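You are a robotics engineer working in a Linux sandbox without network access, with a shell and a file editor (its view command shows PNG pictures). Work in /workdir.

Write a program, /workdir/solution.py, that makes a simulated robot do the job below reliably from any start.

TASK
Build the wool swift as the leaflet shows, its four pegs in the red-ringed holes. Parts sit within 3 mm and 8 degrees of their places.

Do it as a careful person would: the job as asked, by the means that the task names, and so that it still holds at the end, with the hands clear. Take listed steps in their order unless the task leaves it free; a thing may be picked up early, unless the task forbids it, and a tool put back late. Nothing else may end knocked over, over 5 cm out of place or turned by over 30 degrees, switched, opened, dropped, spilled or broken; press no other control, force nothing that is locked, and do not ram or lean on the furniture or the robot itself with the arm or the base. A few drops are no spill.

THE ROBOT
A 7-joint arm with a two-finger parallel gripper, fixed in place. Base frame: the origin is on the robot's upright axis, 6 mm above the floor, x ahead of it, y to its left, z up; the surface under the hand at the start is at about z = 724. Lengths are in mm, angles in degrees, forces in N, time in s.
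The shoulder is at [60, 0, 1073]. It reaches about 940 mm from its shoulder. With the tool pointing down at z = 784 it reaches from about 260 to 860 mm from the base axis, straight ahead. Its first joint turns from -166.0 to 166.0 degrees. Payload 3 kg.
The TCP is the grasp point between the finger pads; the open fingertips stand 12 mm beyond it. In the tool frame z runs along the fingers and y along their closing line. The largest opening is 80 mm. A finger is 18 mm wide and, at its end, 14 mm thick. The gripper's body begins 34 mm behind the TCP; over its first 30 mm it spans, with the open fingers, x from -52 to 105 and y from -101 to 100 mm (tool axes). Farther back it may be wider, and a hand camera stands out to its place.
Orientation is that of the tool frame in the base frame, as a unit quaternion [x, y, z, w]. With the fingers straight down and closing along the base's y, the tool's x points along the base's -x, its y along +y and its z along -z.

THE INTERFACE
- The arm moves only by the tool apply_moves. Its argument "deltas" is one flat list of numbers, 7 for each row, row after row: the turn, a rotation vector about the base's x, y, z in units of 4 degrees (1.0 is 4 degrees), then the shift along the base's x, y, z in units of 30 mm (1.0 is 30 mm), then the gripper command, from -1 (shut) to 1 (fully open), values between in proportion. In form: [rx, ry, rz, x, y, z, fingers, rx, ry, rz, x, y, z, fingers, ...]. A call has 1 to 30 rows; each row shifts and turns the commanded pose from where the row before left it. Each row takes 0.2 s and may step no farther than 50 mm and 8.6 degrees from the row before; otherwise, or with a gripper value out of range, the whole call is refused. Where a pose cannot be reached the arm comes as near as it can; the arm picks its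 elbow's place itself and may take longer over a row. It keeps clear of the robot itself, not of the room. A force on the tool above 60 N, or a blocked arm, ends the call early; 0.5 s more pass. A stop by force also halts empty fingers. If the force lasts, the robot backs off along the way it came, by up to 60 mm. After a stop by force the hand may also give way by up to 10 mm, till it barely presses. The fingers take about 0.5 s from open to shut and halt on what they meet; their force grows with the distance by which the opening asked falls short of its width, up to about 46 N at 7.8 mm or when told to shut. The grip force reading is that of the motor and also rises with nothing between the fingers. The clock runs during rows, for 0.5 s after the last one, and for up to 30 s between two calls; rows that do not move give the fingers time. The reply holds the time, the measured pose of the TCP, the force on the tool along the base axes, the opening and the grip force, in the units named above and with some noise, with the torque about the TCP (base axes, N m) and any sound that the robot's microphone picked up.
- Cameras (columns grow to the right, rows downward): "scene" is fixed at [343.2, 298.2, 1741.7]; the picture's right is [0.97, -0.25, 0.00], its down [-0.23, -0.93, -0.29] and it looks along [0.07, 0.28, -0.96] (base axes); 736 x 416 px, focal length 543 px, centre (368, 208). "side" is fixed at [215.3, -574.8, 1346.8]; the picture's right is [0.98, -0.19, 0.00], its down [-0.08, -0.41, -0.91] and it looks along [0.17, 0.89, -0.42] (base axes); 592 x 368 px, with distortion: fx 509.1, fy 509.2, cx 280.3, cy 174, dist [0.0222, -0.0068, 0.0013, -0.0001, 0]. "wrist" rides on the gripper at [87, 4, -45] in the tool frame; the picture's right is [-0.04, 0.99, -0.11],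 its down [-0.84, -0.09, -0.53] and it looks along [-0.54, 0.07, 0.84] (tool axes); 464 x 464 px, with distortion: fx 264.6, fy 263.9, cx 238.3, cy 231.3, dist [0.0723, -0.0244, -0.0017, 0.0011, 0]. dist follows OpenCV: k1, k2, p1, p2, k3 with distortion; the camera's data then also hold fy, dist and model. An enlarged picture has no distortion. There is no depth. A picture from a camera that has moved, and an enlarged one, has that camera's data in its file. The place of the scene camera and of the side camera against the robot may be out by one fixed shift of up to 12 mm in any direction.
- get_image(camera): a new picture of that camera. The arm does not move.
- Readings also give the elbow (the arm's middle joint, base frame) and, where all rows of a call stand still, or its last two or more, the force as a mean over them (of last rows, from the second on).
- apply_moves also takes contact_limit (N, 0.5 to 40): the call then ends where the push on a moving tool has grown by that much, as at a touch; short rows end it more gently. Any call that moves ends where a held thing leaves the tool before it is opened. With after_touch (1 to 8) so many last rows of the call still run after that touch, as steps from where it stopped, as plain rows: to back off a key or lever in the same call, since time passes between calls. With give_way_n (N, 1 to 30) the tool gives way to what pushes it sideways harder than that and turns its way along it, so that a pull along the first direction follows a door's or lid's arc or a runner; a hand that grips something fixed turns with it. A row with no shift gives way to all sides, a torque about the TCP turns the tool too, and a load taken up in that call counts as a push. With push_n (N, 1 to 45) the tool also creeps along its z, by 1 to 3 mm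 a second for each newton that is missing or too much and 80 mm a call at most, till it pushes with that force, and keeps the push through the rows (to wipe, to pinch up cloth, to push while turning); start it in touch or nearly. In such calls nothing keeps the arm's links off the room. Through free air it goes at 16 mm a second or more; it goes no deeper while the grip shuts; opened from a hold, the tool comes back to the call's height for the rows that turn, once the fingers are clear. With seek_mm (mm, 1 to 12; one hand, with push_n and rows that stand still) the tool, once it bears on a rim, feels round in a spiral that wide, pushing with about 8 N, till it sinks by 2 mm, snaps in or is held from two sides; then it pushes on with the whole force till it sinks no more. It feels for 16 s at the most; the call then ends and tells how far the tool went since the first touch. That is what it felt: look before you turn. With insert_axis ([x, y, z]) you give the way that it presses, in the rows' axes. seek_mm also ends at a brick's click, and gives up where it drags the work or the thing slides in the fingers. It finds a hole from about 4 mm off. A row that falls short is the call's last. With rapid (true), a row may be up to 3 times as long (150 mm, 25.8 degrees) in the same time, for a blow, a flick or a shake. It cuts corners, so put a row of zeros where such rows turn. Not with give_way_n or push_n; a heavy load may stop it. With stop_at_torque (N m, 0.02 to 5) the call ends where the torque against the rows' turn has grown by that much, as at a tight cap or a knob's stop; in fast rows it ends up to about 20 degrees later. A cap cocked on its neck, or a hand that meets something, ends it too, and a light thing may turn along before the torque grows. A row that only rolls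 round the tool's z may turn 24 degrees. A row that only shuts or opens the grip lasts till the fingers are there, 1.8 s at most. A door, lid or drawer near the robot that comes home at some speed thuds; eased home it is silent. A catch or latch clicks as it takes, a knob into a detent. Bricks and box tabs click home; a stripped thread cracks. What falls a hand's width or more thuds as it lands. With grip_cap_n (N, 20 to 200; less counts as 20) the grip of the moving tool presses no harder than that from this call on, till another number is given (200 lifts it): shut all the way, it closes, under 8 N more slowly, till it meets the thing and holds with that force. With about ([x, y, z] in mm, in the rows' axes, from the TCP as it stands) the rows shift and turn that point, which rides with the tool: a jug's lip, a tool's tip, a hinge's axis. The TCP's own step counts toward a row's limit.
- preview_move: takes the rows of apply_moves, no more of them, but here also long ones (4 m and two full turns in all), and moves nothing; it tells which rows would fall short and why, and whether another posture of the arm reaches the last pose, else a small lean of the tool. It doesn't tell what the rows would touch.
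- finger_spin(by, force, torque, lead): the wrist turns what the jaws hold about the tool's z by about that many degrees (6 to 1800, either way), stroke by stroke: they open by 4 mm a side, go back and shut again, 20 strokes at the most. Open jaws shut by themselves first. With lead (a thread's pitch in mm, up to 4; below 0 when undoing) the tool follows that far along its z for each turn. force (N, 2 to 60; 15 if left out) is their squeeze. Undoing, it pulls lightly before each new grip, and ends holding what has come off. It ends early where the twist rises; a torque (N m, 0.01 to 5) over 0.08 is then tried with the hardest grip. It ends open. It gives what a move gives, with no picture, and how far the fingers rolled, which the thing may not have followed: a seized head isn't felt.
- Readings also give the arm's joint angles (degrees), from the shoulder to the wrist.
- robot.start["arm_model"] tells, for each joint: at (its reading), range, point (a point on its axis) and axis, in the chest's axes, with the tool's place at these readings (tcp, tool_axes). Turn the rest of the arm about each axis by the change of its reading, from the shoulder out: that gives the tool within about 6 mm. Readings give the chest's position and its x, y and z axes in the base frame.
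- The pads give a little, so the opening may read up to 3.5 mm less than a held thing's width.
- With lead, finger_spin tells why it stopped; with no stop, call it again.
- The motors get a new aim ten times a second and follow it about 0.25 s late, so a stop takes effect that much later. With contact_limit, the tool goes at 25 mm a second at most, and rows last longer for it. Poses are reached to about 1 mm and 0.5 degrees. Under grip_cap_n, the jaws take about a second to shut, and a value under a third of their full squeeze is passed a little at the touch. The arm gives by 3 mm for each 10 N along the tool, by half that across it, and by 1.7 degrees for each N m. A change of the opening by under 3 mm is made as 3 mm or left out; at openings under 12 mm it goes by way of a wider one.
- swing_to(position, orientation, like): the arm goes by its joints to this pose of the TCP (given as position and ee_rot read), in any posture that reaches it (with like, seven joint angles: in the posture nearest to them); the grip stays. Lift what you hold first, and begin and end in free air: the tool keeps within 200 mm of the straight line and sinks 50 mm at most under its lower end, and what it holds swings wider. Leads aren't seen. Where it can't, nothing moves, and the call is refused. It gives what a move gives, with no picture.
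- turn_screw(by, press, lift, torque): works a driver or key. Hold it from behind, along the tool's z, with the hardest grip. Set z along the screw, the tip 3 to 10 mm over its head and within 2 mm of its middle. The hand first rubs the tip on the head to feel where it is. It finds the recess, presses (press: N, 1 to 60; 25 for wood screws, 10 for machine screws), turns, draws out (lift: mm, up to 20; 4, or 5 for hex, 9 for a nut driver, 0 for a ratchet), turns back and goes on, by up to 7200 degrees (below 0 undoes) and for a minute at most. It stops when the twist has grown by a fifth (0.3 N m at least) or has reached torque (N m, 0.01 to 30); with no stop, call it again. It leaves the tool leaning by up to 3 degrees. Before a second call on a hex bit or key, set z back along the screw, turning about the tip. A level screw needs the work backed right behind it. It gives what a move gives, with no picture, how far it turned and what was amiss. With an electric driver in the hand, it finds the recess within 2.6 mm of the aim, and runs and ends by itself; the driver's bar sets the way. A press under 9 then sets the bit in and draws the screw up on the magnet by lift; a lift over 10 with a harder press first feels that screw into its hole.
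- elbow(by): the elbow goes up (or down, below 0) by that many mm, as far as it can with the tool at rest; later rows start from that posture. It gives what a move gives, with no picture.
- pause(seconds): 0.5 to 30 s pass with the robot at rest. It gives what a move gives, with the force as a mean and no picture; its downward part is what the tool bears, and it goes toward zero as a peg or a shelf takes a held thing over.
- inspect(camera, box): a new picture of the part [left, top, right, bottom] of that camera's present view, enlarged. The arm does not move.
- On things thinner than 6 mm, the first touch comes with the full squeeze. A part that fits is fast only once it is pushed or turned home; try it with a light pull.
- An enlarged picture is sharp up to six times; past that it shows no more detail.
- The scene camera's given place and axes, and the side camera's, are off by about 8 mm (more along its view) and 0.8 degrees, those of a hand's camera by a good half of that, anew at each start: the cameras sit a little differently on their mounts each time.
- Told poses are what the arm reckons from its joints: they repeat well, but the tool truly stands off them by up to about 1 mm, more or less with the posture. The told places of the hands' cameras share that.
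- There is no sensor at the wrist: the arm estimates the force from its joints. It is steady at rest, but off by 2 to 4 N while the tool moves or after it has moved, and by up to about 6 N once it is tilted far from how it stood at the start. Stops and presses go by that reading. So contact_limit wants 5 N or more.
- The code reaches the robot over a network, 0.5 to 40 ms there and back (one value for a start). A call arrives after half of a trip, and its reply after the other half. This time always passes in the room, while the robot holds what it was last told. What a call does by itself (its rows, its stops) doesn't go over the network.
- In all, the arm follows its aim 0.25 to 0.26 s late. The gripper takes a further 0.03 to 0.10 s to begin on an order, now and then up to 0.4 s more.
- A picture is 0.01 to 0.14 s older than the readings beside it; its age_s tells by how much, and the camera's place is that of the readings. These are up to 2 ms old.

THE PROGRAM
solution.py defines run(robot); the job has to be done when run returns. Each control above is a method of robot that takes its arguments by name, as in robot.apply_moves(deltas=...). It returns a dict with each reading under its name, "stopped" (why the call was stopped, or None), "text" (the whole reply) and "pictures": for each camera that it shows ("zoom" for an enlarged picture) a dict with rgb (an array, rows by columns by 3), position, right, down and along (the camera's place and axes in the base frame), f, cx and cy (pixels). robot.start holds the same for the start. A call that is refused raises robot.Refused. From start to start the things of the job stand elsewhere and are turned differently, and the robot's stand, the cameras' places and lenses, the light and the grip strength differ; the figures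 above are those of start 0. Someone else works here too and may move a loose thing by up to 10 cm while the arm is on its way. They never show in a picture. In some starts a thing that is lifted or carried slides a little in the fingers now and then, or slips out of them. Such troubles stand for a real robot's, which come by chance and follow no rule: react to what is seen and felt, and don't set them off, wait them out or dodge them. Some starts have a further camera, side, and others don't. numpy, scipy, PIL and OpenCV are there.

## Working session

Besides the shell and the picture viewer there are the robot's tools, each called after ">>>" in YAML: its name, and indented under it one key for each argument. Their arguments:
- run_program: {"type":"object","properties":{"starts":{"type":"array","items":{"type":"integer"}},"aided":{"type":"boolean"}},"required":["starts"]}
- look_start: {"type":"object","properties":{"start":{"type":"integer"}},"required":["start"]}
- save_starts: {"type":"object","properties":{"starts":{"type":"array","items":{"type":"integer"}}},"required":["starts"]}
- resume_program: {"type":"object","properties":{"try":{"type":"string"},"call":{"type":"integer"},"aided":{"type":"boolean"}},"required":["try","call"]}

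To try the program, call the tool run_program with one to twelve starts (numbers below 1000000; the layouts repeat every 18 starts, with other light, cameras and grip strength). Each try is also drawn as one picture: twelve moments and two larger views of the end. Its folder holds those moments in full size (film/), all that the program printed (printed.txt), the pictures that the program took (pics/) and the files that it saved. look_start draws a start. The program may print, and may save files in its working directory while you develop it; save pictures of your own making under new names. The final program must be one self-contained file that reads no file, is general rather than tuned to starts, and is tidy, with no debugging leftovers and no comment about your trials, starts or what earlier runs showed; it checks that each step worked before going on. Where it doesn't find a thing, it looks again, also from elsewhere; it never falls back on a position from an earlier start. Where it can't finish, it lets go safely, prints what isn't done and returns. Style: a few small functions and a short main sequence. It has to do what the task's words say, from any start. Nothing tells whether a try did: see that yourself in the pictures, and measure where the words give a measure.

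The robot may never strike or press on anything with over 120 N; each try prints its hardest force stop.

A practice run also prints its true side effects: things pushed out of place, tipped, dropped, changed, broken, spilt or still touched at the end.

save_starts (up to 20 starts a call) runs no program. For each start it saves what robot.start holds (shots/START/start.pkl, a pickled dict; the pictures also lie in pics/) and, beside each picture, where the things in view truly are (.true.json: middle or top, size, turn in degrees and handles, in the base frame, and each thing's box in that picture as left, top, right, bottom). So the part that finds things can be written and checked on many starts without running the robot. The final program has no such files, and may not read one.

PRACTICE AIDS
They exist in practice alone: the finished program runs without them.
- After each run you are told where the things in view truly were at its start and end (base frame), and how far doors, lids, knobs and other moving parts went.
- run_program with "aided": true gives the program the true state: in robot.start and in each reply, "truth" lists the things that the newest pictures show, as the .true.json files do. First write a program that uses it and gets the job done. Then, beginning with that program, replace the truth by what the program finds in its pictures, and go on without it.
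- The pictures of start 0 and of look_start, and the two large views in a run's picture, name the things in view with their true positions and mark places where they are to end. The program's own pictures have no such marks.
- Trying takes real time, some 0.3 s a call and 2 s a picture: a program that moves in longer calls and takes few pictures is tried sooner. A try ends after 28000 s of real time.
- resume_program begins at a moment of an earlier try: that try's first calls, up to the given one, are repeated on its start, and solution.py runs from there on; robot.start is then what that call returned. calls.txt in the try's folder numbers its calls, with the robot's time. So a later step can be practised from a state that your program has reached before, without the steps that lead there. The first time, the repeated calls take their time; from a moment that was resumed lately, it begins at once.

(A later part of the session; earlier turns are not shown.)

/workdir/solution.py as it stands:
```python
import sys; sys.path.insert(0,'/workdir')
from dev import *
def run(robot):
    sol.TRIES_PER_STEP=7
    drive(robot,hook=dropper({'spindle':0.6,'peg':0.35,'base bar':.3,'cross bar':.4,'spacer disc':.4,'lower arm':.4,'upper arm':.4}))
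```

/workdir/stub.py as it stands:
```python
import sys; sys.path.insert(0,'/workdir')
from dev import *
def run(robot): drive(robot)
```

```bash
cd /workdir && cat src/e_plan.py src/f_work.py src/g_run.py
```

```text
# ---------------------------------------------------------------- planning

IMPOSSIBLE = 100
GRIP_DEPTH = {DISC: -3, SPINDLE: 9, PEG: 8}
SLANT_GRIP = {SPINDLE: (11.7, 63.5), PEG: (8, 80)}


def shifting_holds(thing):
    """The ways to hold a part that is only to be laid down elsewhere, each with a price."""
    if not thing.lying and thing.shape not in LATHS:
        return holds(thing)
    found = []
    for share, lean, spin in product(np.linspace(-0.33, 0.33, 7), (0, -25, -45), (0, 180) if thing.lying else (0,)):
        if thing.lying:
            above = SLANT_GRIP[thing.shape][0] - 2.4 * (lean == 0)
            hold = downward([-above, 0, (0.5 + share) * thing.shape.height * thing.size], 0).stepped([0, 0, 0, 0, -90, 0])
        else:
            hold = downward([share * thing.shape.length, 0, 17], 0)
        found.append(((hold @ level([0, 0, 0], spin)).stepped([0, 0, 0, 0, lean, 0]), 2 * abs(share) - lean / 60))
    return found


def holds(thing):
    """The ways to hold a part for fitting it, as tool poses in its own frame, each with a price."""
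    if thing.shape in LATHS:
        return [(downward([offset, 0, 15 + lean / 15], 0).stepped([0, 0, 0, 0, lean, 0]), (offset - 42) / 100 + lean / 60)
                for offset in (42, 56, 70) for lean in (0, 15)]
    if thing.lying:
        above, along = SLANT_GRIP[thing.shape]
        return [(downward([-above, 0, along * thing.size], 0).stepped([0, 0, 0, 0, -45, 0]), 0)]
    middle = downward([0, 0, thing.shape.height * thing.size - GRIP_DEPTH[thing.shape]], 0)
    return [(middle.stepped([0, 0, 0, 0, lean, 0]), abs(lean) / 20) for lean in (0, 15, -15, 30)]


def opening_for(thing):
    return round(thing.shape.width * thing.size + 13)


def worry(margins):
    return np.sum(np.exp(-np.clip(margins, -20, None) / 6) + IMPOSSIBLE * (margins < 1))


def easiest(bench, thing, hold, hand_tops, thing_tops=None):
    """The easiest tool pose that holds the thing this way, by its symmetry, and the worry that it gives."""
    hand, options, hand_tops = bench.hand, [], hand_tops[apart(hand_tops, thing.pose.p) < 260 + 2 * hold.tilt]
    for spin in np.arange(0.0, 360, 360 if thing.lying else 180 if thing.shape in LATHS else 15):
        tool = thing.pose @ level([0, 0, 0], spin) @ hold
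        body = Thing(gripper(opening_for(thing)), tool, 1.0)
        margins = [hand.slack(tool) + 5, gaps(tool, [body, hand.wrist(tool)], hand_tops), [body.corners()[4:, :, 2].min() - bench.z]]
        if thing_tops is not None and (thing.shape in LATHS or thing.lying):
            margins.append(gaps(tool, [thing], thing_tops))
        options.append((worry(np.concatenate(margins)) + abs(hand.twist(tool)[0] - 20) / 2000, tool))
    return min(options, key=lambda option: option[0])


def plan_grasp(bench, thing, loose, built, goal, choices):
    """The worry and the grasp with which a loose part gets to its goal most easily, by one of these holds."""
    rest = [other for other in loose if other.tag is not thing.tag]
    best, tops, loose_tops = (np.inf, None), bench.tops(rest + built), bench.tops(rest)
    for hold, price in choices:
        if price < best[0]:
            taking, tool = easiest(bench, thing, hold, tops)
            cost = price + taking + easiest(bench, goal, hold, tops, loose_tops)[0]
            best = (cost, tool) if cost < best[0] else best
    return best


def plan_step(bench, loose, built, goal):
    """The worry, the loose part and the grasp that serve this goal best."""
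    options = [(*plan_grasp(bench, thing, loose, built, goal, holds(thing)), thing)
               for thing in loose if thing.shape is goal.shape]
    cost, tool, thing = min(options, key=lambda option: option[0])
    return cost, thing, tool


def swift_at(site, size):
    """All parts in their places, in the order of the leaflet."""
    places = [(0, 0, 0), (0, 0, 90), (0, 3, 0), (0, 20, 0), (0, 40, 0), (0, 40, 90)]
    places += [(PEG_HOLES[1], 58 - TENON, yaw) for yaw in (0, 180, 90, 270)]
    return [Thing(shape, site @ level([0, 0, z * size], yaw) @ level([out * size, 0, 0]), size)
            for shape, (out, z, yaw) in zip(PARTS, places)]


def site_worry(bench, site, limit):
    """Goes through the whole job in thought; gives up once the worry passes the limit."""
    loose, built, total = list(bench.loose), [], 0.0
    for goal in swift_at(site, bench.size):
        if goal.shape is BASE_BAR and any(thing.pose is site for thing in loose):
            cost, thing = 0, next(thing for thing in loose if thing.pose is site)
        else:
            cost, thing, _ = plan_step(bench, loose, built, goal)
        if goal.shape in BARS:
            cost += 15 * bench.overhangs(goal)
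        loose.remove(thing)
        built.append(goal)
        total += cost
        if total > limit:
            break
    return total


def roomy_sites(bench, count):
    """Places and turns on the table where the bars and arms have most room, well spread out."""
    area = bench.area[np.abs(apart(bench.area, bench.hand.shoulder) - 570) < 130]
    points, yaws = np.repeat(area, 18, 0), np.tile(np.arange(0.0, 180, 10), len(area))
    room = np.full(len(points), 60.0)
    for k, (half, yaw, above) in enumerate(((135, 0, 0), (135, 90, 0), (195, 0, 32), (195, 90, 32))):
        gone = (BASE_BAR,) if k == 0 else (*BARS, SPINDLE) if above else BARS
        tops = np.vstack([bench.tops([thing for thing in bench.loose if thing.shape not in gone]), bench.edge])
        line = points[:, None] + np.linspace(-half, half, 13)[:, None] * bearing(yaws + yaw)[:, None]
        room = np.minimum(room, cKDTree(tops[tops[:, 2] > bench.z + above - 1, :2]).query(line[..., :2])[0].min(1) - 22)
    room -= np.abs(apart(points, bench.hand.shoulder) - 560) / 10
    sites = []
    for _ in range(count):
        best = room.argmax()
        sites.append(level(points[best], yaws[best]).lifted_to(bench.z))
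        room[(apart(points, points[best]) < 35) & (np.abs(wrap(yaws - yaws[best], 180)) < 25)] = -np.inf
    return sites


def choose_site(bench):
    """Where to build: on the base bar as it lies if there is room round it, or else in the easiest place."""
    site = next(thing.pose for thing in bench.loose if thing.shape is BASE_BAR)
    least = site_worry(bench, site, np.inf) - 0.5
    for other in roomy_sites(bench, 40):
        cost = site_worry(bench, other, least)
        if cost < least:
            site, least = other, cost
    return site


def beds_for(bench, thing):
    """Places to which a part may be shifted: a lath close by, a fallen rod into the open."""
    if not thing.lying:
        return [level(thing.pose([along, across, 0]), thing.pose.yaw).lifted_to(bench.z)
                for along in range(-120, 121, 60) for across in range(-90, 91, 30)]
    spots = bench.area[np.abs(apart(bench.area, bench.hand.shoulder) - 600) < 160]
    room = cKDTree(np.vstack([bench.tops(), bench.edge])[:, :2]).query(spots[:, :2])[0]
    return [laid_down(thing.shape, level(spot, bench.hand.azimuth(spot) + spin).lifted_to(bench.z), thing.size).pose
            for spot in spots[np.argsort(-room)[:60:10]] for spin in (-60, 60, 120)]


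def plan_shift(bench, thing, goal):
    """For a part that cannot be fitted from where it lies: the worry, a better place and the grasp to get it there."""
    options = [(np.inf, thing, None)]
    for bed in map(thing.at, beds_for(bench, thing)):
        if not bench.overhangs(bed):
            cost, tool = plan_grasp(bench, thing, bench.loose, bench.built, bed, shifting_holds(thing))
            options.append((cost + plan_grasp(bench, bed, bench.loose, bench.built, goal, holds(bed))[0], bed, tool))
    return min(options, key=lambda option: option[0])


def slides_freely(bench, stack, shift, spin, tops):
    """Whether stacked parts touch nothing and stay on the table while their top lath is shifted and turned."""
    key = top_lath(stack)
    stages = [carried(stack, key, key.pose.moved(t * shift) @ level([0, 0, 0], t * spin)) for t in (1, 0.6, 0.3)]
    return all(gaps(part.pose, [part], tops).min() > 3 and not (part.pose.p[2] < bench.z + 9 and bench.overhangs(part))
               for stage in stages for part in stage)


def ways_to_make_room(bench, thing):
    """Slides of a loose lath, or of all that is built, away from a part: the worry, the lath, its grasp and its new place."""
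    for stack in [bench.built] * bool(bench.built) + [[other] for other in bench.loose if other.shape in LATHS]:
        key, rest = top_lath(stack), [other for other in bench.parts() if other not in (*stack, thing)]
        if key is thing or beside(stack, thing.middle, 150):
            continue
        tops = bench.tops([*rest, thing])
        for way, far, spin in product(np.arange(0.0, 360, 30), (20, 60, 110), (0, -30, 30)):
            if slides_freely(bench, stack, far * bearing(way), spin, tops):
                place = key.pose.moved(far * bearing(way)) @ level([0, 0, 0], spin)
                after = bench.tops(rest + carried(stack, key, place))
                taking = min(price + easiest(bench, thing, hold, after)[0] for hold, price in shifting_holds(thing))
                cost, tool = plan_grasp(bench, key, [*rest, thing], [], key.at(place), holds(key))
                yield taking + cost + far / 100 + abs(spin) / 100, key, tool, place


# ---------------------------------------------------------------- taking parts

SEEN = 0.45


def sight(bench, thing, tool):
    """Looks at a loose part from above its grasp and notes just where it is."""
    if thing.lying:
        ahead = bench.hand.azimuth(thing.middle) + 30
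        tool = downward(thing.middle, ahead + wrap(heading(thing.pose.R[:, 2]) - ahead, 180))
    bench.travel(bench.stand(tool.moved((110 if thing.shape in LATHS else 60) * Z)))
    bench.hand.grip(80)
    seen = fit([bench.look(thing.points(), 25)], thing, thing.play(3, 0.2, 1))
    bench.forget(thing)
    if seen.support < (SEEN / 2 if thing.lying else SEEN):
        raise Setback(f"the {thing.shape.name} is not where it was")
    bench.loose.append(seen)
    return seen


def regard_held(bench):
    """Sees how an upright part lies in the fingers: about as it did, unless it has clearly slid."""
    hand = bench.hand
    if hand.held.at(hand.pose @ hand.held.pose).lying:
        return
    points = hand.pose(hand.held.points())
    view = hand.look(points[apart(points, hand.pose(35 * X)) < 70])
    fingers, thing = view.screens
    seen = fit([view], thing, [2, 0.5, 1.5, 0.3, 1, 0.3] if thing.shape in LATHS else [1.5, 0.5, 1.5, 0.3, 0.3, 0])
    if seen.support < 0.8:
        slid = best_fit([view], [thing.at(thing.pose.moved(-drop * Z)) for drop in (0, 8, 16)],
                        [6, 0.5, 4, 0.5, 6, 0.5] if thing.shape in LATHS else [5, 3, 4, 3, 5, 0])
        seen = slid if slid.support > seen.support + 0.08 else seen
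    if seen.support >= SEEN:
        hand.held = seen.at(fingers.pose.inv() @ seen.pose)
    elif not bench.shifting:
        bench.shifting = True
        raise Setback(f"the {thing.shape.name} does not lie in the fingers as it should")


def clasp(bench, thing, tool):
    """Brings the fingers down round a part and shuts them on it."""
    hand, width = bench.hand, thing.shape.width * thing.size
    hand.grip(opening_for(thing))
    bench.travel(tool.moved(35 * Z))
    bench.forget(thing)
    hand.move(tool, 4, contact_limit=10)
    hand.grip(0)
    if not 0.6 * width - 1 < hand.width < width + 2:
        let_go(hand, thing)
        raise Setback(f"the fingers missed the {thing.shape.name}")


def let_go(hand, thing):
    hand.held = None
    hand.grip(opening_for(thing))
    hand.move(hand.pose.moved(40 * Z), 8)


def make_room(bench, thing):
    """Slides aside what keeps the hand from a part."""
    cost, lath, tool, place = min(ways_to_make_room(bench, thing), key=lambda way: way[0], default=[np.inf] * 4)
    bench.forget(thing)
    if cost >= IMPOSSIBLE:
        raise Setback(f"there is no room to take and fit the {thing.shape.name}")
    bench.astray = lath in bench.built
    clasp(bench, lath, tool)
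    bench.hand.push(place @ lath.pose.inv() @ tool, 5, contact_limit=15)
    if bench.astray:
        bench.follow(lath, lath.at(bench.hand.pose @ tool.inv() @ lath.pose))
    let_go(bench.hand, lath)


def grasp(bench, thing, tool):
    """Shuts the fingers on a loose part and lifts it."""
    hand = bench.hand
    clasp(bench, thing, tool)
    spin = 0 if thing.shape in LATHS or thing.lying else heading(tool.R[:, 1] @ thing.pose.R) - 90
    inside = hand.pose.inv() @ thing.pose @ level([0, 0, 0], spin)
    hand.held = replace(thing, pose=inside.moved(-inside.p[1] * Y), sunk=-1.0)
    hand.move(tool.moved(30 * Z), 6, contact_limit=20)


def take(bench, goal):
    """Picks up the part that is to go to the goal, or, if it lies awkwardly, to a better place first."""
    thing = bench.home = sight(bench, *plan_step(bench, bench.loose, bench.built, goal)[1:])
    cost, tool = plan_grasp(bench, thing, bench.loose, bench.built, goal, holds(thing))
    bench.shifting = cost >= IMPOSSIBLE and (thing.lying or thing.shape in LATHS)
    if bench.shifting:
        cost, bench.home, tool = plan_shift(bench, thing, goal)
    if cost < IMPOSSIBLE:
        grasp(bench, thing, tool)
    else:
        make_room(bench, thing)


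# ---------------------------------------------------------------- fitting parts

ENTRY = {BASE_BAR: 2, CROSS_BAR: 20, SPINDLE: 17, DISC: 51, LOWER_ARM: 31, UPPER_ARM: 31, PEG: TENON}
BEARERS = ((), (0,), (0, 1), (0, 1), (0, 1), (4,), (4,), (4,), (5,), (5,))
PROBES = np.vstack([np.zeros(3), 1.8 * bearing(np.arange(0.0, 360, 72)), 4 * bearing(np.arange(20.0, 360, 40))])


def place_of(bench, index):
    """Where the part of this step belongs, by what is built; the arms are free to turn."""
    anchor = bench.built[4 if index > 4 else 0].pose if bench.built else bench.site
    return swift_at(anchor.lifted_to(bench.z), bench.size)[index]


def ringed_hole(views, arm, side):
    """The middle of the red-ringed hole at one end of an arm, as a distance along it."""
    def greenness_round(at):
        ring = arm.points(circle(9, arm.shape.height, side * at))
        tones = [sample(view.green, view.project(ring[None])[0])[0][view.sees(ring, 3, arm.tag)] for view in views]
        return np.concatenate([*tones, [0.0]]).mean()
    return side * min(PEG_HOLES, key=greenness_round)


def refit(bench, views, bearers):
    """Finds built laths again in new pictures; of two crossed ones, each tells the shift across it."""
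    for index in bearers:
        thing = bench.built[index]
        seen = fit(views, thing, [3 * (len(bearers) == 1), 3, 0.3, 0.2, 0.2, 1.5])
        if seen.support >= SEEN:
            bench.follow(thing, seen)
        elif index == bearers[0] or len(measure(views, thing, 1)[0]) > 40:
            bench.astray = True
            raise Setback(f"the {thing.shape.name} is not where it was put")


def seat(bench, views, index):
    """Where the part of this step belongs, by the pictures of the laths that bear it, and where it enters."""
    refit(bench, views, BEARERS[index])
    bearer, goal = bench.built[BEARERS[index][0]], place_of(bench, index)
    if goal.shape is PEG:
        side = np.sign(bearer.pose.inv()(goal.pose.p)[0])
        goal = goal.at(bearer.pose @ level(bench.size * np.array([ringed_hole(views, bearer, side), 0, 18 - TENON])))
    if goal.shape in (DISC, LOWER_ARM):
        leaning = fit(views, bench.built[2], [0.7, 0.7, 0, 2, 2, 0])
        if leaning.support >= SEEN:
            return goal, leaning.top - goal.pose.p
    return goal, ENTRY[goal.shape] * bench.size * Z


def from_both_sides(bench, tool, point):
    views = []
    for side in (-65, 65):
        bench.travel(bench.stand(tool.stepped([-20, side, 0, 0, 0, 0])))
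        views.append(bench.look(point, 80))
    return views


def tool_for(bench, goal):
    """The tool pose that puts the held part at the goal."""
    return easiest(bench, goal, bench.hand.held.pose.inv(), bench.tops(), bench.tops(bench.loose))[1]


def lower(bench, goal, entry):
    """Lowers the held part to the goal, feeling round if it catches; `entry` leads from there to where it enters."""
    hand = bench.hand
    bench.travel(bench.stand(tool_for(bench, goal).moved(entry + 16 * Z)))
    regard_held(bench)
    tool = tool_for(bench, goal)
    for probe in PROBES:
        hand.move(tool.moved(probe + entry + 4 * Z), 10)
        hand.settle(tool.moved(probe + entry))
        hand.push(tool.moved(probe / 2 - (0 if goal.shape is PEG or goal.lying else 1.5) * Z), 2, contact_limit=7)
        if hand.pose.p[2] < tool.p[2] + 2.5:
            hand.settle(tool.moved(probe / 2))
            return let_go(hand, goal)
        hand.move(hand.pose.lifted_to(tool.p[2] + entry[2] + 8), 5)
    raise Setback(f"the {goal.shape.name} did not go in")


def put_down(bench):
    """Sets the held part down in the place that was noted when it was taken."""
    lower(bench, bench.home, max(bench.home.sunk + 2, 2) * Z)
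    bench.loose.append(bench.home)


def check_part(bench, views, index):
    """Sees whether the newest part sits in its place; if not, it counts as loose again."""
    thing = bench.built[index]
    with suppress(Setback):
        refit(bench, views, BEARERS[index])
        thing = bench.built[index]
        seen = fit(views, thing, [2, 2, 2, 1.5, 1.5, 1.5 if thing.shape in LATHS else 0])
        if seen.support >= SEEN and not index:
            return bench.follow(thing, seen)
        if seen.support >= SEEN and misfit(seen, thing) <= 2.5:
            return
        bench.loose += [seen] * (seen.support >= SEEN)
    del bench.built[index]
    raise Setback(f"the {thing.shape.name} does not sit in its place")


def fit_in(bench):
    """Looks at the held part's seat, lowers the part into it, and looks whether it sits right."""
    hand, index = bench.hand, len(bench.built)
    goal, entry = place_of(bench, index), ENTRY[PARTS[index]] * bench.size * Z
    regard_held(bench)
    if index:
        tool = tool_for(bench, goal).moved(entry + 20 * Z)
        goal, entry = seat(bench, from_both_sides(bench, tool, goal.pose.p + entry / 2), index)
    lower(bench, goal, entry)
    bench.built.append(goal)
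    hand.grip(80)
    check_part(bench, from_both_sides(bench, hand.pose.stepped([0, 0, -40, 0, 0, 0]), goal.middle), index)


def find_swift(bench):
    """Looks for what is built so far from high up, after it was not where it had been."""
    key = top_lath(bench.built)
    views = bench.look_from(key.top, [(spin, (0, side, 280), 350) for spin, side in ((-40, 90), (40, -90))])
    points = grid(key.pose.p, 400, 4, key.top[2] - 8)
    strips = find_strips(greenness(views, points) < WOOD_TONE, points, key.shape.length * key.size, key.shape.width * key.size + 3, 5)
    guesses = [key.at(level(strip.p, key.pose.yaw + wrap(strip.yaw - key.pose.yaw, 180)).lifted_to(key.pose.p[2]))
               for _, strip in strips if apart(strip.p, key.pose.p) < 130 and abs(wrap(strip.yaw - key.pose.yaw, 180)) < 45]
    plain = replace(key.shape, rims=key.shape.rims[1:])
    seen = best_fit(views, [replace(guess, shape=plain) for guess in (key, *guesses)], [8, 5, 0, 0, 0, 2])
    if seen.support < SEEN:
        raise Setback("what was built is not to be found")
    bench.follow(key, seen)
    bench.astray = False


# ---------------------------------------------------------------- the job

TRIES_PER_STEP = 14


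def fetch(bench):
    """Takes the part for the next step into the hand, unless it sits in its place already."""
    if bench.missing():
        take_stock(bench)
    at_hand = [thing for thing in bench.loose if thing.shape is PARTS[len(bench.built)]]
    if not at_hand or (bench.missing() and not bench.built):
        raise Setback("not found: " + ", ".join(shape.name for shape in bench.missing()))
    if not bench.built:
        bench.site = choose_site(bench)
    goal = place_of(bench, len(bench.built))
    nearest = min(at_hand, key=lambda thing: misfit(thing, goal))
    if misfit(nearest, goal) < 1.5:
        bench.forget(nearest)
        bench.built.append(goal)
    else:
        take(bench, goal)


def work(bench):
    """Works at the next step of the leaflet."""
    hand = bench.hand
    if hand.wound > 60:
        bench.rise()
    if bench.astray:
        find_swift(bench)
    if not hand.held:
        fetch(bench)
    if hand.held and bench.shifting:
        put_down(bench)
    elif hand.held:
        fit_in(bench)


def start_afresh(bench):
    """Empties the hand and forgets where the loose parts are, so that all is looked at anew."""
    if bench.hand.held:
        put_down(bench)
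    if len(bench.built) == 1:
        bench.built = []
    bench.loose, bench.astray = [], bool(bench.built)


def withdraw(bench):
    """Sets down whatever is still held and takes the hand up, clear of everything."""
    hand = bench.hand
    with suppress(Setback, hand.robot.Refused):
        if hand.held:
            put_down(bench)
    with suppress(Setback, hand.robot.Refused):
        if hand.held:
            hand.push(hand.pose.lifted_to(bench.z + 12), 3, contact_limit=7)
            let_go(hand, hand.held)
    with suppress(Setback, hand.robot.Refused):
        bench.rise()


def run(robot):
    bench, tries = Bench(Hand(robot)), Counter()
    while (step := len(bench.built)) < len(PARTS) and tries[step] < TRIES_PER_STEP:
        tries[step] += 1
        try:
            if tries[step] % 5 == 0:
                start_afresh(bench)
            work(bench)
        except (Setback, robot.Refused) as setback:
            print(f"Setback with the {PARTS[step].name}: {setback}")
    withdraw(bench)
    undone = [shape.name for shape in PARTS[len(bench.built):]]
    print("Not fitted: " + ", ".join(undone) if undone else "The wool swift is built.")
```

```bash
cd /workdir && cat dev.py && cat sm.sh lg.sh && cat t23.py && cat t14.py && cat t15.py t16.py && ls runs | tail -30
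```

```text
"""dev wrapper: records all calls and replies; draws fits"""
import sys,pickle,os,time,traceback,numpy as np
sys.path.insert(0,'/workdir')
import sol
from dbg import *
np.set_printoptions(precision=2,suppress=True,linewidth=200)
KNOWN={'time_s','position','ee_rot','force','ft_torque','width','gripper_force','joint angles','elbow','chest position','chest axes',"joints allow a turn about the tool's z of",'truth','mean force'}
KEEP=[]
class Rec:
    def __init__(s,robot):
        s.r=robot; s.start=robot.start; s.Refused=robot.Refused; s.n=0; s.truth=robot.start.get('truth'); s.cmd=np.array(robot.start['position'])
    def __getattr__(s,name):
        def call(**k):
            a=getattr(s.r,name)(**k); s.n+=1
            if a.get('truth'): s.truth=a['truth']
            if name=='apply_moves':
                s.cmd=s.cmd+np.reshape(k['deltas'],(-1,7))[:,3:6].sum(0)*30
                if a['stopped']: s.cmd=np.array(a['position'])
            if name not in('inspect','get_image'):
                o={x:y for x,y in k.items() if x!='deltas'}; a_st=(a['stopped'] or '')[:70]
                print(f"      [{s.n}] t={a.get('time_s')} {name[:5]} {o or ''} n={len(k.get('deltas',[]))//7} p={a.get('position')} e={np.round(a['position']-s.cmd,1)} F={a.get('force')} w={a.get('width')} j={np.round(a.get('joint angles',[])).astype(int).tolist()}",('STOP '+a_st) if a_st else '', [l[:200] for l in a['text'].split('\n') if l.split(':')[0] not in KNOWN and not (a_st and l.startswith(a_st))] or '')
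            return a
        return call
def desc(t): return f"{t.shape.name} p={t.pose.p} yaw={t.pose.yaw:.1f} tilt={t.pose.tilt:.1f} sup={t.support:.2f}"
def slim(v):
    return dict(rgb=v.rgb,position=v.told.p,right=v.told.R[:,0],down=v.told.R[:,1],along=v.told.R[:,2],f=v.f,cx=v.centre[0]+.5,cy=v.centre[1]+.5,fix=v.fix.copy(),screens=[pack(t) for t in v.screens],n=v.n)
def pack(t):
    KEEP.append(t.tag)
    return (t.shape.name if t.shape in sol.PARTS else t.shape.solids,t.pose.p,t.pose.R,t.size,t.sunk,t.support,id(t.tag))
def unpack(d):
    sh=next(s for s in sol.PARTS if s.name==d[0]) if isinstance(d[0],str) else sol.Shape('gripper',d[0])
    return sol.Thing(sh,sol.Pose(d[1],d[2]),*d[3:6],TAGS.setdefault(d[6],object()) if len(d)>6 else object())
def fat(d,fix=None):
    v=sol.View(d,d['fix'] if fix is None else fix,[unpack(t) for t in d['screens']]); v.n=d['n']; return v
def state(b):
    d=dict(b.__dict__); h=d.pop('hand'); d['loose']=[pack(t) for t in b.loose]; d['built']=[pack(t) for t in b.built]; d['home']=b.home and pack(b.home); d['site']=b.site and (b.site.p,b.site.R)
    d['_hand']=(h.fix.copy(),h.opening,h.held and pack(h.held)); return d
def restore(b,d):
    d=dict(d); fix,op,held=d.pop('_hand'); b.__dict__.update(d); b.loose=[unpack(t) for t in d['loose']]; b.built=[unpack(t) for t in d['built']]
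    b.home=d.get('home') and unpack(d['home']); b.site=d.get('site') and sol.Pose(*d['site'])
    b.hand.fix[:]=fix; b.hand.opening=op; b.hand.held=held and unpack(held)
TAGS={}; MIS=[]
LOG=dict(views={},fits=[],states=[])
def instrument(rec):
    look0=sol.Hand.look
    def look(self,*a,**k):
        v=look0(self,*a,**k); v.n=rec.n; LOG['views'][v.n]=slim(v); return v
    sol.Hand.look=look
    fit0=sol.fit
    def fit(views,thing,spread):
        r=fit0(views,thing,spread); who=sys._getframe(1).f_code.co_name
        if who in('<genexpr>','best_fit'): who=sys._getframe(3).f_code.co_name if who=='<genexpr>' and sys._getframe(2).f_code.co_name=='best_fit' else who
        if who!='calibrate' and sys._getframe(2).f_code.co_name!='calibrate':
            LOG['fits'].append((who,[v.n for v in views],[[pack(t) for t in v.screens] for v in views],pack(thing),list(spread),pack(r)))
            ch=thing.pose.inv()@r.pose
            print(f"   fit#{len(LOG['fits'])-1} {who} {[v.n for v in views]} {desc(r)} d={ch.p} {sol.rotvec(ch.R)}")
        return r
    sol.fit=fit
    co0=sol.calibrate
    def calibrate(views,thing):
        r=co0(views,thing); print('   CAL',desc(r),'size',round(r.size,4),'fix',views[0].fix); return r
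    sol.calibrate=calibrate
    mf0=sol.misfit
    def misfit(a,b):
        r=mf0(a,b)
        if sys._getframe(1).f_code.co_name in('check_part','review'): print('      misfit',round(r,2)); MIS.append(round(float(r),1))
        return r
    sol.misfit=misfit
def save(): pickle.dump(LOG,open('log.pkl','wb'))

def overview(b):
    """dev only: ends with a picture that shows the swift, so that true places are told"""
    h=b.hand
    try:
        c=b.built[0].pose.p if b.built else np.array([400,400,b.z])
        b.look_from(c,[(0,(-150,0,420),500)]); b.hand.robot.get_image(camera='wrist')
    except Exception as e: print('overview failed',e)
def drive(robot,resume=None,hook=None):
    import builtins,io
    out=sys.stdout; sys.stdout=open('log.txt','w'); SUM=[]
    rec=Rec(robot); instrument(rec)
    if resume:
        import glob
        L=pickle.load(open(glob.glob(f'/workdir/runs/{resume[0]}/log.pkl')[0],'rb')); rec.n=resume[1]
        rec.start={**L['start'],**{k:v for k,v in robot.start.items() if k!='pictures'}}
    LOG['start']={k:v for k,v in rec.start.items() if k!='truth'} if not resume else L['start']
    if resume:
        now=rec.start; rec.start=L['start']; hand=sol.Hand(rec); hand.note(now); hand.aim=hand.pose
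    else: hand=sol.Hand(rec)
    b=sol.Bench(hand)
    if resume: restore(b,dict(L['states'])[resume[1]])
    cs=sol.choose_site
    def choose_site(bench):
        LOG['states'].append((rec.n,state(b))); t0=time.time(); r=cs(bench); print('SITE',r.p,r.yaw,sol.site_worry(bench,r,np.inf),time.time()-t0)
        plan_picture(sol,b,sol.swift_at(r,b.size)).save('plan.png'); return r
    sol.choose_site=choose_site
    w0=sol.work
    def work(bench):
        print(f'== call {rec.n}: step {len(b.built)} {sol.PARTS[len(b.built)].name}'); LOG['states'].append((rec.n,state(b)))
        try: w0(bench)
        except (sol.Setback,robot.Refused) as e: SUM.append(f'{rec.n}:'+str(e).replace('the ','').replace(' out of fingers','')[:60]); raise
    sol.work=work
    sol.Hand=lambda r:hand; sol.Bench=lambda h:b
    if hook: hook(rec,b)
    try: sol.run(rec)
    except Exception: traceback.print_exc(file=sys.stdout); SUM.append(traceback.format_exc()[-500:])
    LOG['states'].append((rec.n,state(b))); n=rec.n; overview(b); save(); print('END built',len(b.built),'cpu',time.process_time())
    sys.stdout.close(); sys.stdout=out; print('built',len(b.built),'misfit',max(MIS,default=0),'|',' | '.join(SUM))

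def dropper(chance,seed=0):
    """dev only: lets a carried part fall at a random moment; chance maps part name to probability"""
    def hook(rec,b):
        rng=np.random.default_rng(seed+int(rec.start['pictures']['wrist']['rgb'].sum())); h=b.hand; send0=h.send; st=dict(tag=None,left=None,done=set())
        def send(rows,**o):
            if h.held and h.held.tag is not st['tag']:
                st['tag']=h.held.tag; k=len(b.built)
                st['left']=rng.uniform(20,600) if k not in st['done'] and rng.random()<chance.get(h.held.shape.name,0) else None
            if h.held and st['left'] is not None:
                cum=np.cumsum([np.linalg.norm(r[3:])*30 for r in rows])
                if cum[-1]>st['left']:
                    i=int(np.searchsorted(cum,st['left'])); st['left']=None; st['done'].add(len(b.built)); w=(h.width+9)/40-1
                    rr=[np.r_[r,-1] for r in rows[:i]]+[np.r_[r,w] for r in (list(rows[i:i+2])+[np.zeros(6)]*2)[:3]]
                    if len(rr)>30: rec.apply_moves(deltas=[float(x) for r in rr[:5] for x in r]); rr=rr[5:]
                    a=rec.apply_moves(deltas=[float(x) for r in rr for x in r]); print('DROP',h.held.shape.name,a['position'])
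                    h.note(a); h.aim=h.pose; return send0([np.zeros(6)]*2)
                st['left']-=cum[-1]
            return send0(rows,**o)
        h.send=send
    return hook
#!/bin/bash
# summary of runs: sm.sh 014
for d in /workdir/runs/$1*; do echo "## $(basename $d): $(grep -c . $d/calls.txt) calls; $(grep 'CAL' $d/log.txt | sed 's/.*sup=/sup=/' | tr '\n' ' ') $(grep SITE $d/log.txt | cut -c1-70| tr '\n' ' ')"; echo "   misfit: $(grep misfit $d/log.txt | awk '{printf "%s ",$2}')"; grep -E 'Setback|Error|Traceback|END' $d/log.txt | cut -c1-150 | uniq -c | sed 's/^ */   /'; done
#!/bin/bash
# lg.sh RUN from to : log lines between two call numbers
f=$(ls /workdir/runs/$1/log.txt /workdir/runs/$1/printed.txt 2>/dev/null | head -1)
awk -v a=$2 -v b=$3 'match($0,/^      \[[0-9]+\]/){n=substr($0,8,RLENGTH-8)+0} n>=a&&n<=b' $f | sed -E 's/ e=\[[^]]*\]//; s/ +/ /g; s/stopped in row/row/; s/the force on the tool changed by.*/force/; s/t=[0-9.]+ //' | { if [ -z "$4" ]; then sed 's/ j=\[[^]]*\]//'; else cat; fi; } | cut -c1-200
from vf import *
import glob,os
out=[]
for d in sorted(glob.glob('runs/0*/log.pkl')):
    r=d.split('/')[1]
    if r<'016': continue
    try: L=load(r)
    except Exception as e: continue
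    G={}
    for i,f in enumerate(L['fits']):
        if f[0]=='regard_held': G.setdefault(f[1][0],[]).append(i)
    for n,ii in G.items():
        who,vs,t0,sp,r0=getfit(L,ii[0]); rs=[unpack(L['fits'][i][5]) for i in ii[1:]]
        res=max(rs,key=lambda t:t.support) if rs else r0
        res=res if res.support>r0.support+.08 else r0
        tool=vs[0].screens[0].pose
        out.append((r,n,L['views'][n],L['fits'][ii[0]][2][0],pack(t0),pack(res)))
        ch=(tool.inv()@res.pose)@(tool.inv()@t0.pose).inv()
        if res is not r0 or res.support<.6 or np.linalg.norm(ch.p)>2.2: print(r,n,ii[0],t0.shape.name,'slant' if tool.tilt>35 else '',f'{r0.support:.2f}->{res.support:.2f}',ch.p.round(1),sol.rotvec(ch.R).round(1))
pickle.dump(out,open('/tmp/held.pkl','wb')); print(len(out))
from vf import *
def bench_at(L,call,k=0):
    class R: start=L['start']
    b=sol.Bench(sol.Hand(R)); restore(b,[s for n,s in L['states'] if n==call][k]); return b
def explain(b,thing,goal):
    rest=[t for t in b.loose if t is not thing]; tops=b.tops(rest+b.built)
    for hold,price in sol.holds(thing,goal):
        for nm,t in (('take',thing),('fit ',goal)):
            c,tool=sol.easiest(b,t,hold,tops,None if t is thing else b.tops(rest))
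            print(nm,hold.p.round(),round(hold.tilt),round(c,1),b.hand.slack(tool).round(),sol.gaps(tool,[sol.Thing(sol.gripper(sol.opening_for(t)),tool,1.),b.hand.wrist(tool)],tops).round())
if __name__=='__main__':
    L=load(sys.argv[1]); n=next(n for n,s in L['states'] if len(s['loose'])==10); b=bench_at(L,n)
    for t in b.loose: print(desc(t))
    t=next(t for t in b.loose if t.shape is sol.CROSS_BAR); site=next(t.pose for t in b.loose if t.shape is sol.BASE_BAR)
    explain(b,t,sol.swift_at(site,b.size)[1])
import sys; from vf import *
ims=[];lab=[]
for s in sys.argv[1:]:
    L=load(s); n=max(L['views']); ims.append(Image.fromarray(L['views'][n]['rgb']).resize((696,696),Image.LANCZOS)); lab.append(f'{s} v{n}')
sheet(ims,2,'/tmp/s.png',lab)
import sys; from vf import *
ims=[];lab=[]
for a in sys.argv[2:]:
    s,i=a.split(':'); L=load(s)
    for j in i.split(','):
        if j[0]=='v': ims.append(Image.fromarray(L['views'][int(j[1:])]['rgb'])); lab.append(s+j); continue
        who,vs,t0,spread,r=getfit(L,int(j))
        for v in vs: ims.append(overlay(sol,v,[r])); lab.append(f"{s} #{j} {who} v{v.n} {r.shape.name} {r.support:.2f}")
sheet(ims,int(sys.argv[1]),'/tmp/s.png',lab)
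021_start29
021_start30
021_start33
021_start34
022_start28
022_start30
023_start0
023_start1
023_start10
023_start11
023_start2
023_start3
023_start4
023_start5
023_start6
023_start7
023_start8
023_start9
024_start12
024_start13
024_start14
024_start15
024_start16
024_start17
024_start18
024_start22
024_start24
024_start25
024_start26
024_start27
```

```bash
cd /workdir && cat vf.py dbg.py && ls -la /tmp/held.pkl && nproc && free -g && diff sol.py <(cat src/[a-z]_*.py) && cp -r src src_v4 && cp stub.py solution.py
```

```text
# usage: vf.py RUN cols fitindex...   -> /tmp/s.png
import sys,glob; from dev import *
def load(run): return pickle.load(open(f'runs/{run}/log.pkl','rb'))
def getfit(L,i):
    who,ns,scr,t0,spread,r=L['fits'][i]; vs=[]
    for n,sc in zip(ns,scr):
        v=fat(L['views'][n]); v.screens=[unpack(t) for t in sc]; vs.append(v)
    return who,vs,unpack(t0),spread,unpack(r)
if __name__=='__main__':
    L=load(sys.argv[1]); ims=[];lab=[]
    for i in sys.argv[3:]:
        if i[0]=='v': ims.append(Image.fromarray(L['views'][int(i[1:])]['rgb'])); lab.append(i); continue
        who,vs,t0,spread,r=getfit(L,int(i))
        for v in vs: ims.append(overlay(sol,v,[r])); lab.append(f"#{i} {who} v{v.n} {r.shape.name} {r.support:.2f}")
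    sheet(ims,int(sys.argv[2]),'/tmp/s.png',lab)
import numpy as np,cv2,pickle
from PIL import Image
from mont import sheet
def overlay(S,view,things,k=1):
    im=cv2.resize(view.rgb,None,fx=k,fy=k,interpolation=cv2.INTER_CUBIC).copy()
    for t in things:
        l,n,r=S.model_edges(view,t)
        for p,rr in zip(view.project(t.points(l))[0],r):
            q=np.rint((p+.5)*k-.5).astype(int); cv2.circle(im,(int(q[0]),int(q[1])),1,(0,255,255) if rr else (255,120,255),-1)
    return Image.fromarray(im)
def plan_picture(S,bench,extra=(),k=0.4):
    W=int(1500*k); im=np.full((W,W,3),255,np.uint8)
    px=lambda p:np.rint(np.c_[(p[:,0]+400)*k,(1150-p[:,1]-(0 if bench.area[:,1].mean()>250 else 400))*k]).astype(np.int32)
    for q in px(bench.edge): cv2.circle(im,tuple(map(int,q)),0,(0,160,0),-1)
    for q,z in zip(px(bench.fixed),bench.fixed[:,2]-bench.z): cv2.circle(im,tuple(map(int,q)),1,(int(min(255,z)),0,int(max(0,255-z))),-1)
    for ts,c in ((bench.parts(),(120,70,0)),(extra,(255,0,255))):
        for t in ts:
            for so in t.shape.solids: cv2.polylines(im,[cv2.convexHull(px(t.points(so)))],True,c,1)
            if t.shape in S.LATHS: cv2.putText(im,t.shape.name[0],tuple(map(int,px(t.points([[100,0,0]]))[0])),0,.5,c,1)
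    for r in (10,780): cv2.circle(im,tuple(map(int,px(np.array([[60,0,0.]]))[0])),int(r*k),(150,150,150),1)
    return Image.fromarray(im)
-rw-r--r-- 1 agent agent 432673130 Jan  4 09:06 /tmp/held.pkl
2
               total        used        free      shared  buff/cache   available
Mem:               3           0           1           0           2           3
Swap:              0           0           0
```

>>> run_program:
  starts: [100,101,102,103,104,105,106,107,108,109,110,111]

```text
start 100: the program ran to its end; ended at 460 s after 321 calls; force stops 0; side effects: none; picture: runs/025_start100/film.png
truly, at the start (base frame, mm): 
truly, at the end (base frame, mm): swift base bar middle [261.0, 520.0, 744.0], turned 59.0 degrees; swift cross bar middle [261.0, 520.0, 744.0], turned 149.0 degrees; steel spindle middle [261.0, 520.0, 772.0], turned 4.0 degrees; swift spacer disc middle [261.0, 520.0, 765.0], turned -176.0 degrees; swift arm middle [261.0, 520.0, 784.0], turned -120.0 degrees; swift arm middle [262.0, 520.0, 784.0], turned -30.0 degrees; swift peg middle [333.0, 643.0, 832.0], turned 50.0 degrees; swift peg middle [190.0, 397.0, 832.0], turned -11.0 degrees; swift peg middle [385.0, 449.0, 832.0], turned -25.0 degrees; swift peg middle [139.0, 593.0, 832.0], turned -64.0 degrees
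built 10 misfit 0.8 |

start 101: the program ran to its end; ended at 535 s after 378 calls; force stops 0; side effects: none; picture: runs/025_start101/film.png
truly, at the start (base frame, mm): 
truly, at the end (base frame, mm): swift base bar middle [360.0, 399.0, 737.0], turned -90.0 degrees; swift cross bar middle [360.0, 399.0, 737.0], turned 0.0 degrees; steel spindle middle [360.0, 398.0, 764.0], turned -11.0 degrees; swift spacer disc middle [360.0, 399.0, 757.0], turned -43.0 degrees; swift arm middle [360.0, 399.0, 777.0], turned 90.0 degrees; swift arm middle [361.0, 399.0, 777.0], turned 180.0 degrees; swift peg middle [217.0, 399.0, 825.0], turned 79.0 degrees; swift peg middle [505.0, 398.0, 825.0], turned -26.0 degrees; swift peg middle [360.0, 543.0, 826.0], turned 33.0 degrees; swift peg middle [360.0, 255.0, 826.0], turned -26.0 degrees
built 10 misfit 0.9 | 112:cross bar does not lie in fingers as it should | 125:cross bar is not where it was

start 102: the program ran to its end; ended at 421 s after 301 calls; force stops 0; side effects: none; picture: runs/025_start102/film.png
truly, at the start (base frame, mm): 
truly, at the end (base frame, mm): swift base bar middle [379.0, 497.0, 742.0], turned 27.0 degrees; swift cross bar middle [380.0, 497.0, 742.0], turned 117.0 degrees; steel spindle middle [379.0, 498.0, 767.0], turned -7.0 degrees; swift spacer disc middle [379.0, 497.0, 760.0], turned 43.0 degrees; swift arm middle [379.0, 497.0, 778.0], turned 28.0 degrees; swift arm middle [379.0, 497.0, 778.0], turned -62.0 degrees; swift peg middle [263.0, 436.0, 822.0], turned 39.0 degrees; swift peg middle [318.0, 612.0, 822.0], turned 28.0 degrees; swift peg middle [495.0, 558.0, 822.0], turned -33.0 degrees; swift peg middle [441.0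, 381.0, 822.0], turned -48.0 degrees
built 10 misfit 1.1 |

start 103: the program ran to its end; ended at 469 s after 336 calls; force stops 0; side effects: none; picture: runs/025_start103/film.png
truly, at the start (base frame, mm): 
truly, at the end (base frame, mm): swift base bar middle [381.0, 399.0, 741.0], turned 180.0 degrees; swift cross bar middle [381.0, 399.0, 741.0], turned -90.0 degrees; steel spindle middle [381.0, 399.0, 770.0], turned -22.0 degrees; swift spacer disc middle [381.0, 400.0, 762.0], turned 101.0 degrees; swift arm middle [381.0, 400.0, 783.0], turned 0.0 degrees; swift arm middle [381.0, 399.0, 783.0], turned -91.0 degrees; swift peg middle [379.0, 252.0, 833.0], turned -35.0 degrees; swift peg middle [383.0, 547.0, 833.0], turned -95.0 degrees; swift peg middle [233.0, 401.0, 833.0], turned -5.0 degrees; swift peg middle [528.0, 399.0, 833.0], turned -83.0 degrees
built 10 misfit 0.8 |

start 104: the program ran to its end; ended at 465 s after 330 calls; force stops 0; side effects: none; picture: runs/025_start104/film.png
truly, at the start (base frame, mm): 
truly, at the end (base frame, mm): swift base bar middle [119.0, 580.0, 749.0], turned 50.0 degrees; swift cross bar middle [119.0, 581.0, 749.0], turned -41.0 degrees; steel spindle middle [120.0, 581.0, 777.0], turned 6.0 degrees; swift spacer disc middle [120.0, 581.0, 770.0], turned -151.0 degrees; swift arm middle [120.0, 582.0, 789.0], turned -131.0 degrees; swift arm middle [120.0, 582.0, 789.0], turned -41.0 degrees; swift peg middle [14.0, 674.0, 837.0], turned 97.0 degrees; swift peg middle [228.0, 489.0, 837.0], turned 7.0 degrees; swift peg middle [213.0, 689.0, 837.0], turned 53.0 degrees; swift peg middle [27.0, 475.0, 837.0], turned 22.0 degrees
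built 10 misfit 1.2 |

start 105: the program ran to its end; ended at 459 s after 335 calls; force stops 0; side effects: none; picture: runs/025_start105/film.png
truly, at the start (base frame, mm): 
truly, at the end (base frame, mm): swift base bar middle [262.0, 579.0, 734.0], turned 70.0 degrees; swift cross bar middle [262.0, 579.0, 734.0], turned 160.0 degrees; steel spindle middle [262.0, 579.0, 761.0], turned 5.0 degrees; swift spacer disc middle [262.0, 579.0, 754.0], turned 12.0 degrees; swift arm middle [262.0, 579.0, 772.0], turned 70.0 degrees; swift arm middle [261.0, 579.0, 772.0], turned -20.0 degrees; swift peg middle [309.0, 706.0, 818.0], turned -54.0 degrees; swift peg middle [214.0, 452.0, 818.0], turned 0.0 degrees; swift peg middle [389.0, 532.0, 818.0], turned -15.0 degrees; swift peg middle [134.0, 626.0, 818.0], turned -60.0 degrees
built 10 misfit 1.2 |

start 106: the program ran to its end; ended at 503 s after 365 calls; force stops 0; side effects: none; picture: runs/025_start106/film.png
truly, at the start (base frame, mm): 
truly, at the end (base frame, mm): swift base bar middle [481.0, 440.0, 748.0], turned 50.0 degrees; swift cross bar middle [481.0, 440.0, 748.0], turned -40.0 degrees; steel spindle middle [480.0, 441.0, 776.0], turned -36.0 degrees; swift spacer disc middle [480.0, 440.0, 768.0], turned 88.0 degrees; swift arm middle [480.0, 441.0, 788.0], turned -130.0 degrees; swift arm middle [480.0, 442.0, 788.0], turned -40.0 degrees; swift peg middle [570.0, 551.0, 836.0], turned -72.0 degrees; swift peg middle [388.0, 331.0, 836.0], turned -27.0 degrees; swift peg middle [370.0, 533.0, 836.0], turned 78.0 degrees; swift peg middle [590.0, 351.0, 836.0], turned -42.0 degrees
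built 10 misfit 1.4 | 27:camera could not be measured on an arm

start 107: the program ran to its end; ended at 486 s after 336 calls; force stops 0; side effects: none; picture: runs/025_start107/film.png
truly, at the start (base frame, mm): 
truly, at the end (base frame, mm): swift base bar middle [504.0, 309.0, 746.0], turned 107.0 degrees; swift cross bar middle [503.0, 309.0, 746.0], turned -163.0 degrees; steel spindle middle [504.0, 309.0, 775.0], turned 1.0 degrees; swift spacer disc middle [504.0, 309.0, 767.0], turned 164.0 degrees; swift arm middle [504.0, 308.0, 787.0], turned 107.0 degrees; swift arm middle [504.0, 308.0, 787.0], turned -164.0 degrees; swift peg middle [462.0, 450.0, 837.0], turned -84.0 degrees; swift peg middle [547.0, 166.0, 837.0], turned -61.0 degrees; swift peg middle [362.0, 266.0, 837.0], turned 45.0 degrees; swift peg middle [646.0, 350.0, 837.0], turned -32.0 degrees
built 10 misfit 0.8 | 184:upper arm slipped

start 108: the program ran to its end; ended at 407 s after 295 calls; force stops 0; side effects: none; picture: runs/025_start108/film.png
truly, at the start (base frame, mm): swift base bar middle [377.0, 530.0, 734.0], turned 121.0 degrees; swift cross bar middle [354.0, 363.0, 734.0], turned 135.0 degrees; steel spindle middle [632.0, 271.0, 762.0], turned -40.0 degrees; swift spacer disc middle [553.0, 228.0, 734.0], turned -149.0 degrees; swift arm middle [284.0, 745.0, 733.0], turned 49.0 degrees; swift arm middle [188.0, 817.0, 733.0], turned 56.0 degrees; swift peg middle [663.0, 369.0, 782.0], turned -44.0 degrees; swift peg middle [700.0, 333.0, 782.0], turned -44.0 degrees; swift peg middle [700.0, 408.0, 782.0], turned -44.0 degrees; swift peg middle [737.0, 372.0, 782.0], turned -44.0 degrees
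truly, at the end (base frame, mm): swift base bar middle [377.0, 530.0, 734.0], turned 121.0 degrees; swift cross bar middle [377.0, 530.0, 734.0], turned 31.0 degrees; steel spindle middle [377.0, 530.0, 761.0], turned -6.0 degrees; swift spacer disc middle [377.0, 530.0, 754.0], turned -117.0 degrees; swift arm middle [377.0, 530.0, 772.0], turned -59.0 degrees; swift arm middle [377.0, 530.0, 772.0], turned -149.0 degrees; swift peg middle [449.0, 412.0, 819.0], turned -27.0 degrees; swift peg middle [305.0, 648.0, 819.0], turned 48.0 degrees; swift peg middle [259.0, 458.0, 819.0], turned 77.0 degrees; swift peg middle [494.0, 601.0, 819.0], turned -12.0 degrees
built 10 misfit 1.2 |

start 109: the program ran to its end; ended at 438 s after 307 calls; force stops 0; side effects: none; picture: runs/025_start109/film.png
truly, at the start (base frame, mm): 
truly, at the end (base frame, mm): swift base bar middle [352.0, 507.0, 739.0], turned -52.0 degrees; swift cross bar middle [352.0, 507.0, 739.0], turned -142.0 degrees; steel spindle middle [352.0, 507.0, 766.0], turned -10.0 degrees; swift spacer disc middle [352.0, 507.0, 759.0], turned -47.0 degrees; swift arm middle [352.0, 507.0, 777.0], turned -52.0 degrees; swift arm middle [352.0, 507.0, 777.0], turned -142.0 degrees; swift peg middle [244.0, 422.0, 824.0], turned 80.0 degrees; swift peg middle [460.0, 592.0, 824.0], turned 5.0 degrees; swift peg middle [437.0, 397.0, 824.0], turned -25.0 degrees; swift peg middle [267.0, 616.0, 824.0], turned -40.0 degrees
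built 10 misfit 0.7 |

start 110: the program ran to its end; ended at 421 s after 308 calls; force stops 0; side effects: none; picture: runs/025_start110/film.png
truly, at the start (base frame, mm): 
truly, at the end (base frame, mm): swift base bar middle [433.0, 507.0, 737.0], turned -86.0 degrees; swift cross bar middle [433.0, 507.0, 737.0], turned 4.0 degrees; steel spindle middle [433.0, 507.0, 762.0], turned -7.0 degrees; swift spacer disc middle [433.0, 507.0, 756.0], turned -99.0 degrees; swift arm middle [433.0, 507.0, 774.0], turned 95.0 degrees; swift arm middle [432.0, 507.0, 774.0], turned -175.0 degrees; swift peg middle [564.0, 518.0, 818.0], turned -28.0 degrees; swift peg middle [300.0, 497.0, 818.0], turned -88.0 degrees; swift peg middle [422.0, 639.0, 818.0], turned -6.0 degrees; swift peg middle [443.0, 376.0, 818.0], turned -29.0 degrees
built 10 misfit 0.9 |

start 111: the program ran to its end; ended at 444 s after 318 calls; force stops 0; side effects: none; picture: runs/025_start111/film.png
truly, at the start (base frame, mm): 
truly, at the end (base frame, mm): swift base bar middle [436.0, 385.0, 734.0], turned -19.0 degrees; swift cross bar middle [436.0, 385.0, 734.0], turned 71.0 degrees; steel spindle middle [436.0, 385.0, 761.0], turned -7.0 degrees; swift spacer disc middle [436.0, 385.0, 754.0], turned -168.0 degrees; swift arm middle [437.0, 384.0, 773.0], turned -18.0 degrees; swift arm middle [437.0, 384.0, 773.0], turned 72.0 degrees; swift peg middle [394.0, 251.0, 819.0], turned 49.0 degrees; swift peg middle [479.0, 517.0, 821.0], turned 4.0 degrees; swift peg middle [304.0, 426.0, 820.0], turned -70.0 degrees; swift peg middle [570.0, 342.0, 820.0], turned -26.0 degrees
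built 10 misfit 1.2 |
```

```bash
cd /workdir && python3 t23.py 2>&1 | grep -i -E 'spindle|^[0-9]+$' | cut -c1-150; df -h /workdir /tmp | cat
```

```text
019_start34 276 193 spindle  0.55->0.77 [-4.  -1.   1.8] [-0.4  3.2  0. ]
021_start24 202 90 spindle slant 0.43->0.78 [-7.6  0.7  9.6] [-0.6  2.   0.7]
021_start24 209 96 spindle slant 0.48->0.89 [ 7.9 -0.7 -7.8] [ 0.1 -3.3 -0.1]
023_start0 172 72 spindle slant 0.33->0.88 [-0.8 -0.4  2.4] [-1.7  0.9  1.6]
023_start1 164 76 spindle  0.76->0.88 [ 0.3 -0.1  2.2] [-0.1 -2.1  0. ]
023_start5 198 78 spindle slant 0.61->0.94 [-0.4 -0.   1.4] [-0.8  2.4  0.8]
024_start12 191 81 spindle  0.81->0.81 [ 0.2 -0.4  2.7] [-0.1 -0.  -0. ]
024_start12 197 84 spindle  0.80->0.93 [-0.3 -0.1  0.1] [-0. -2. -0.]
024_start14 174 63 spindle  0.61->0.74 [-4.  -0.1  2.1] [0.3 2.2 0. ]
024_start16 132 50 spindle  0.61->0.75 [-6.2 -0.9  5.6] [-0.4  2.3  0. ]
024_start22 163 72 spindle slant 0.67->0.97 [-0.5  0.3 -0.2] [ 0.9  0.2 -0.9]
024_start25 138 62 spindle  0.71->0.83 [-1.7 -0.3 15. ] [-0.3 -1.5 -0. ]
024_start25 146 68 spindle  0.65->0.87 [ 6.5  0.  -0.7] [ 0.1 -4.8  0. ]
024_start25 171 79 spindle  0.75->0.85 [-3.2  0.8  5.3] [ 1.   2.1 -0. ]
024_start26 198 79 spindle slant 0.47->0.91 [ 0.6 -0.2  1.1] [-1.1  0.7  1.1]
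025_start100 134 52 spindle  0.79->0.89 [-1.8  0.5  0.8] [ 0.4  1.1 -0. ]
025_start111 109 46 spindle  0.56->0.65 [0.3 0.1 0.2] [-1.1 -0.2  0. ]
900
Filesystem      Size  Used Avail Use% Mounted on
/dev/vda        252G   11G   71G  14% /
/dev/vda        252G   11G   71G  14% /
```

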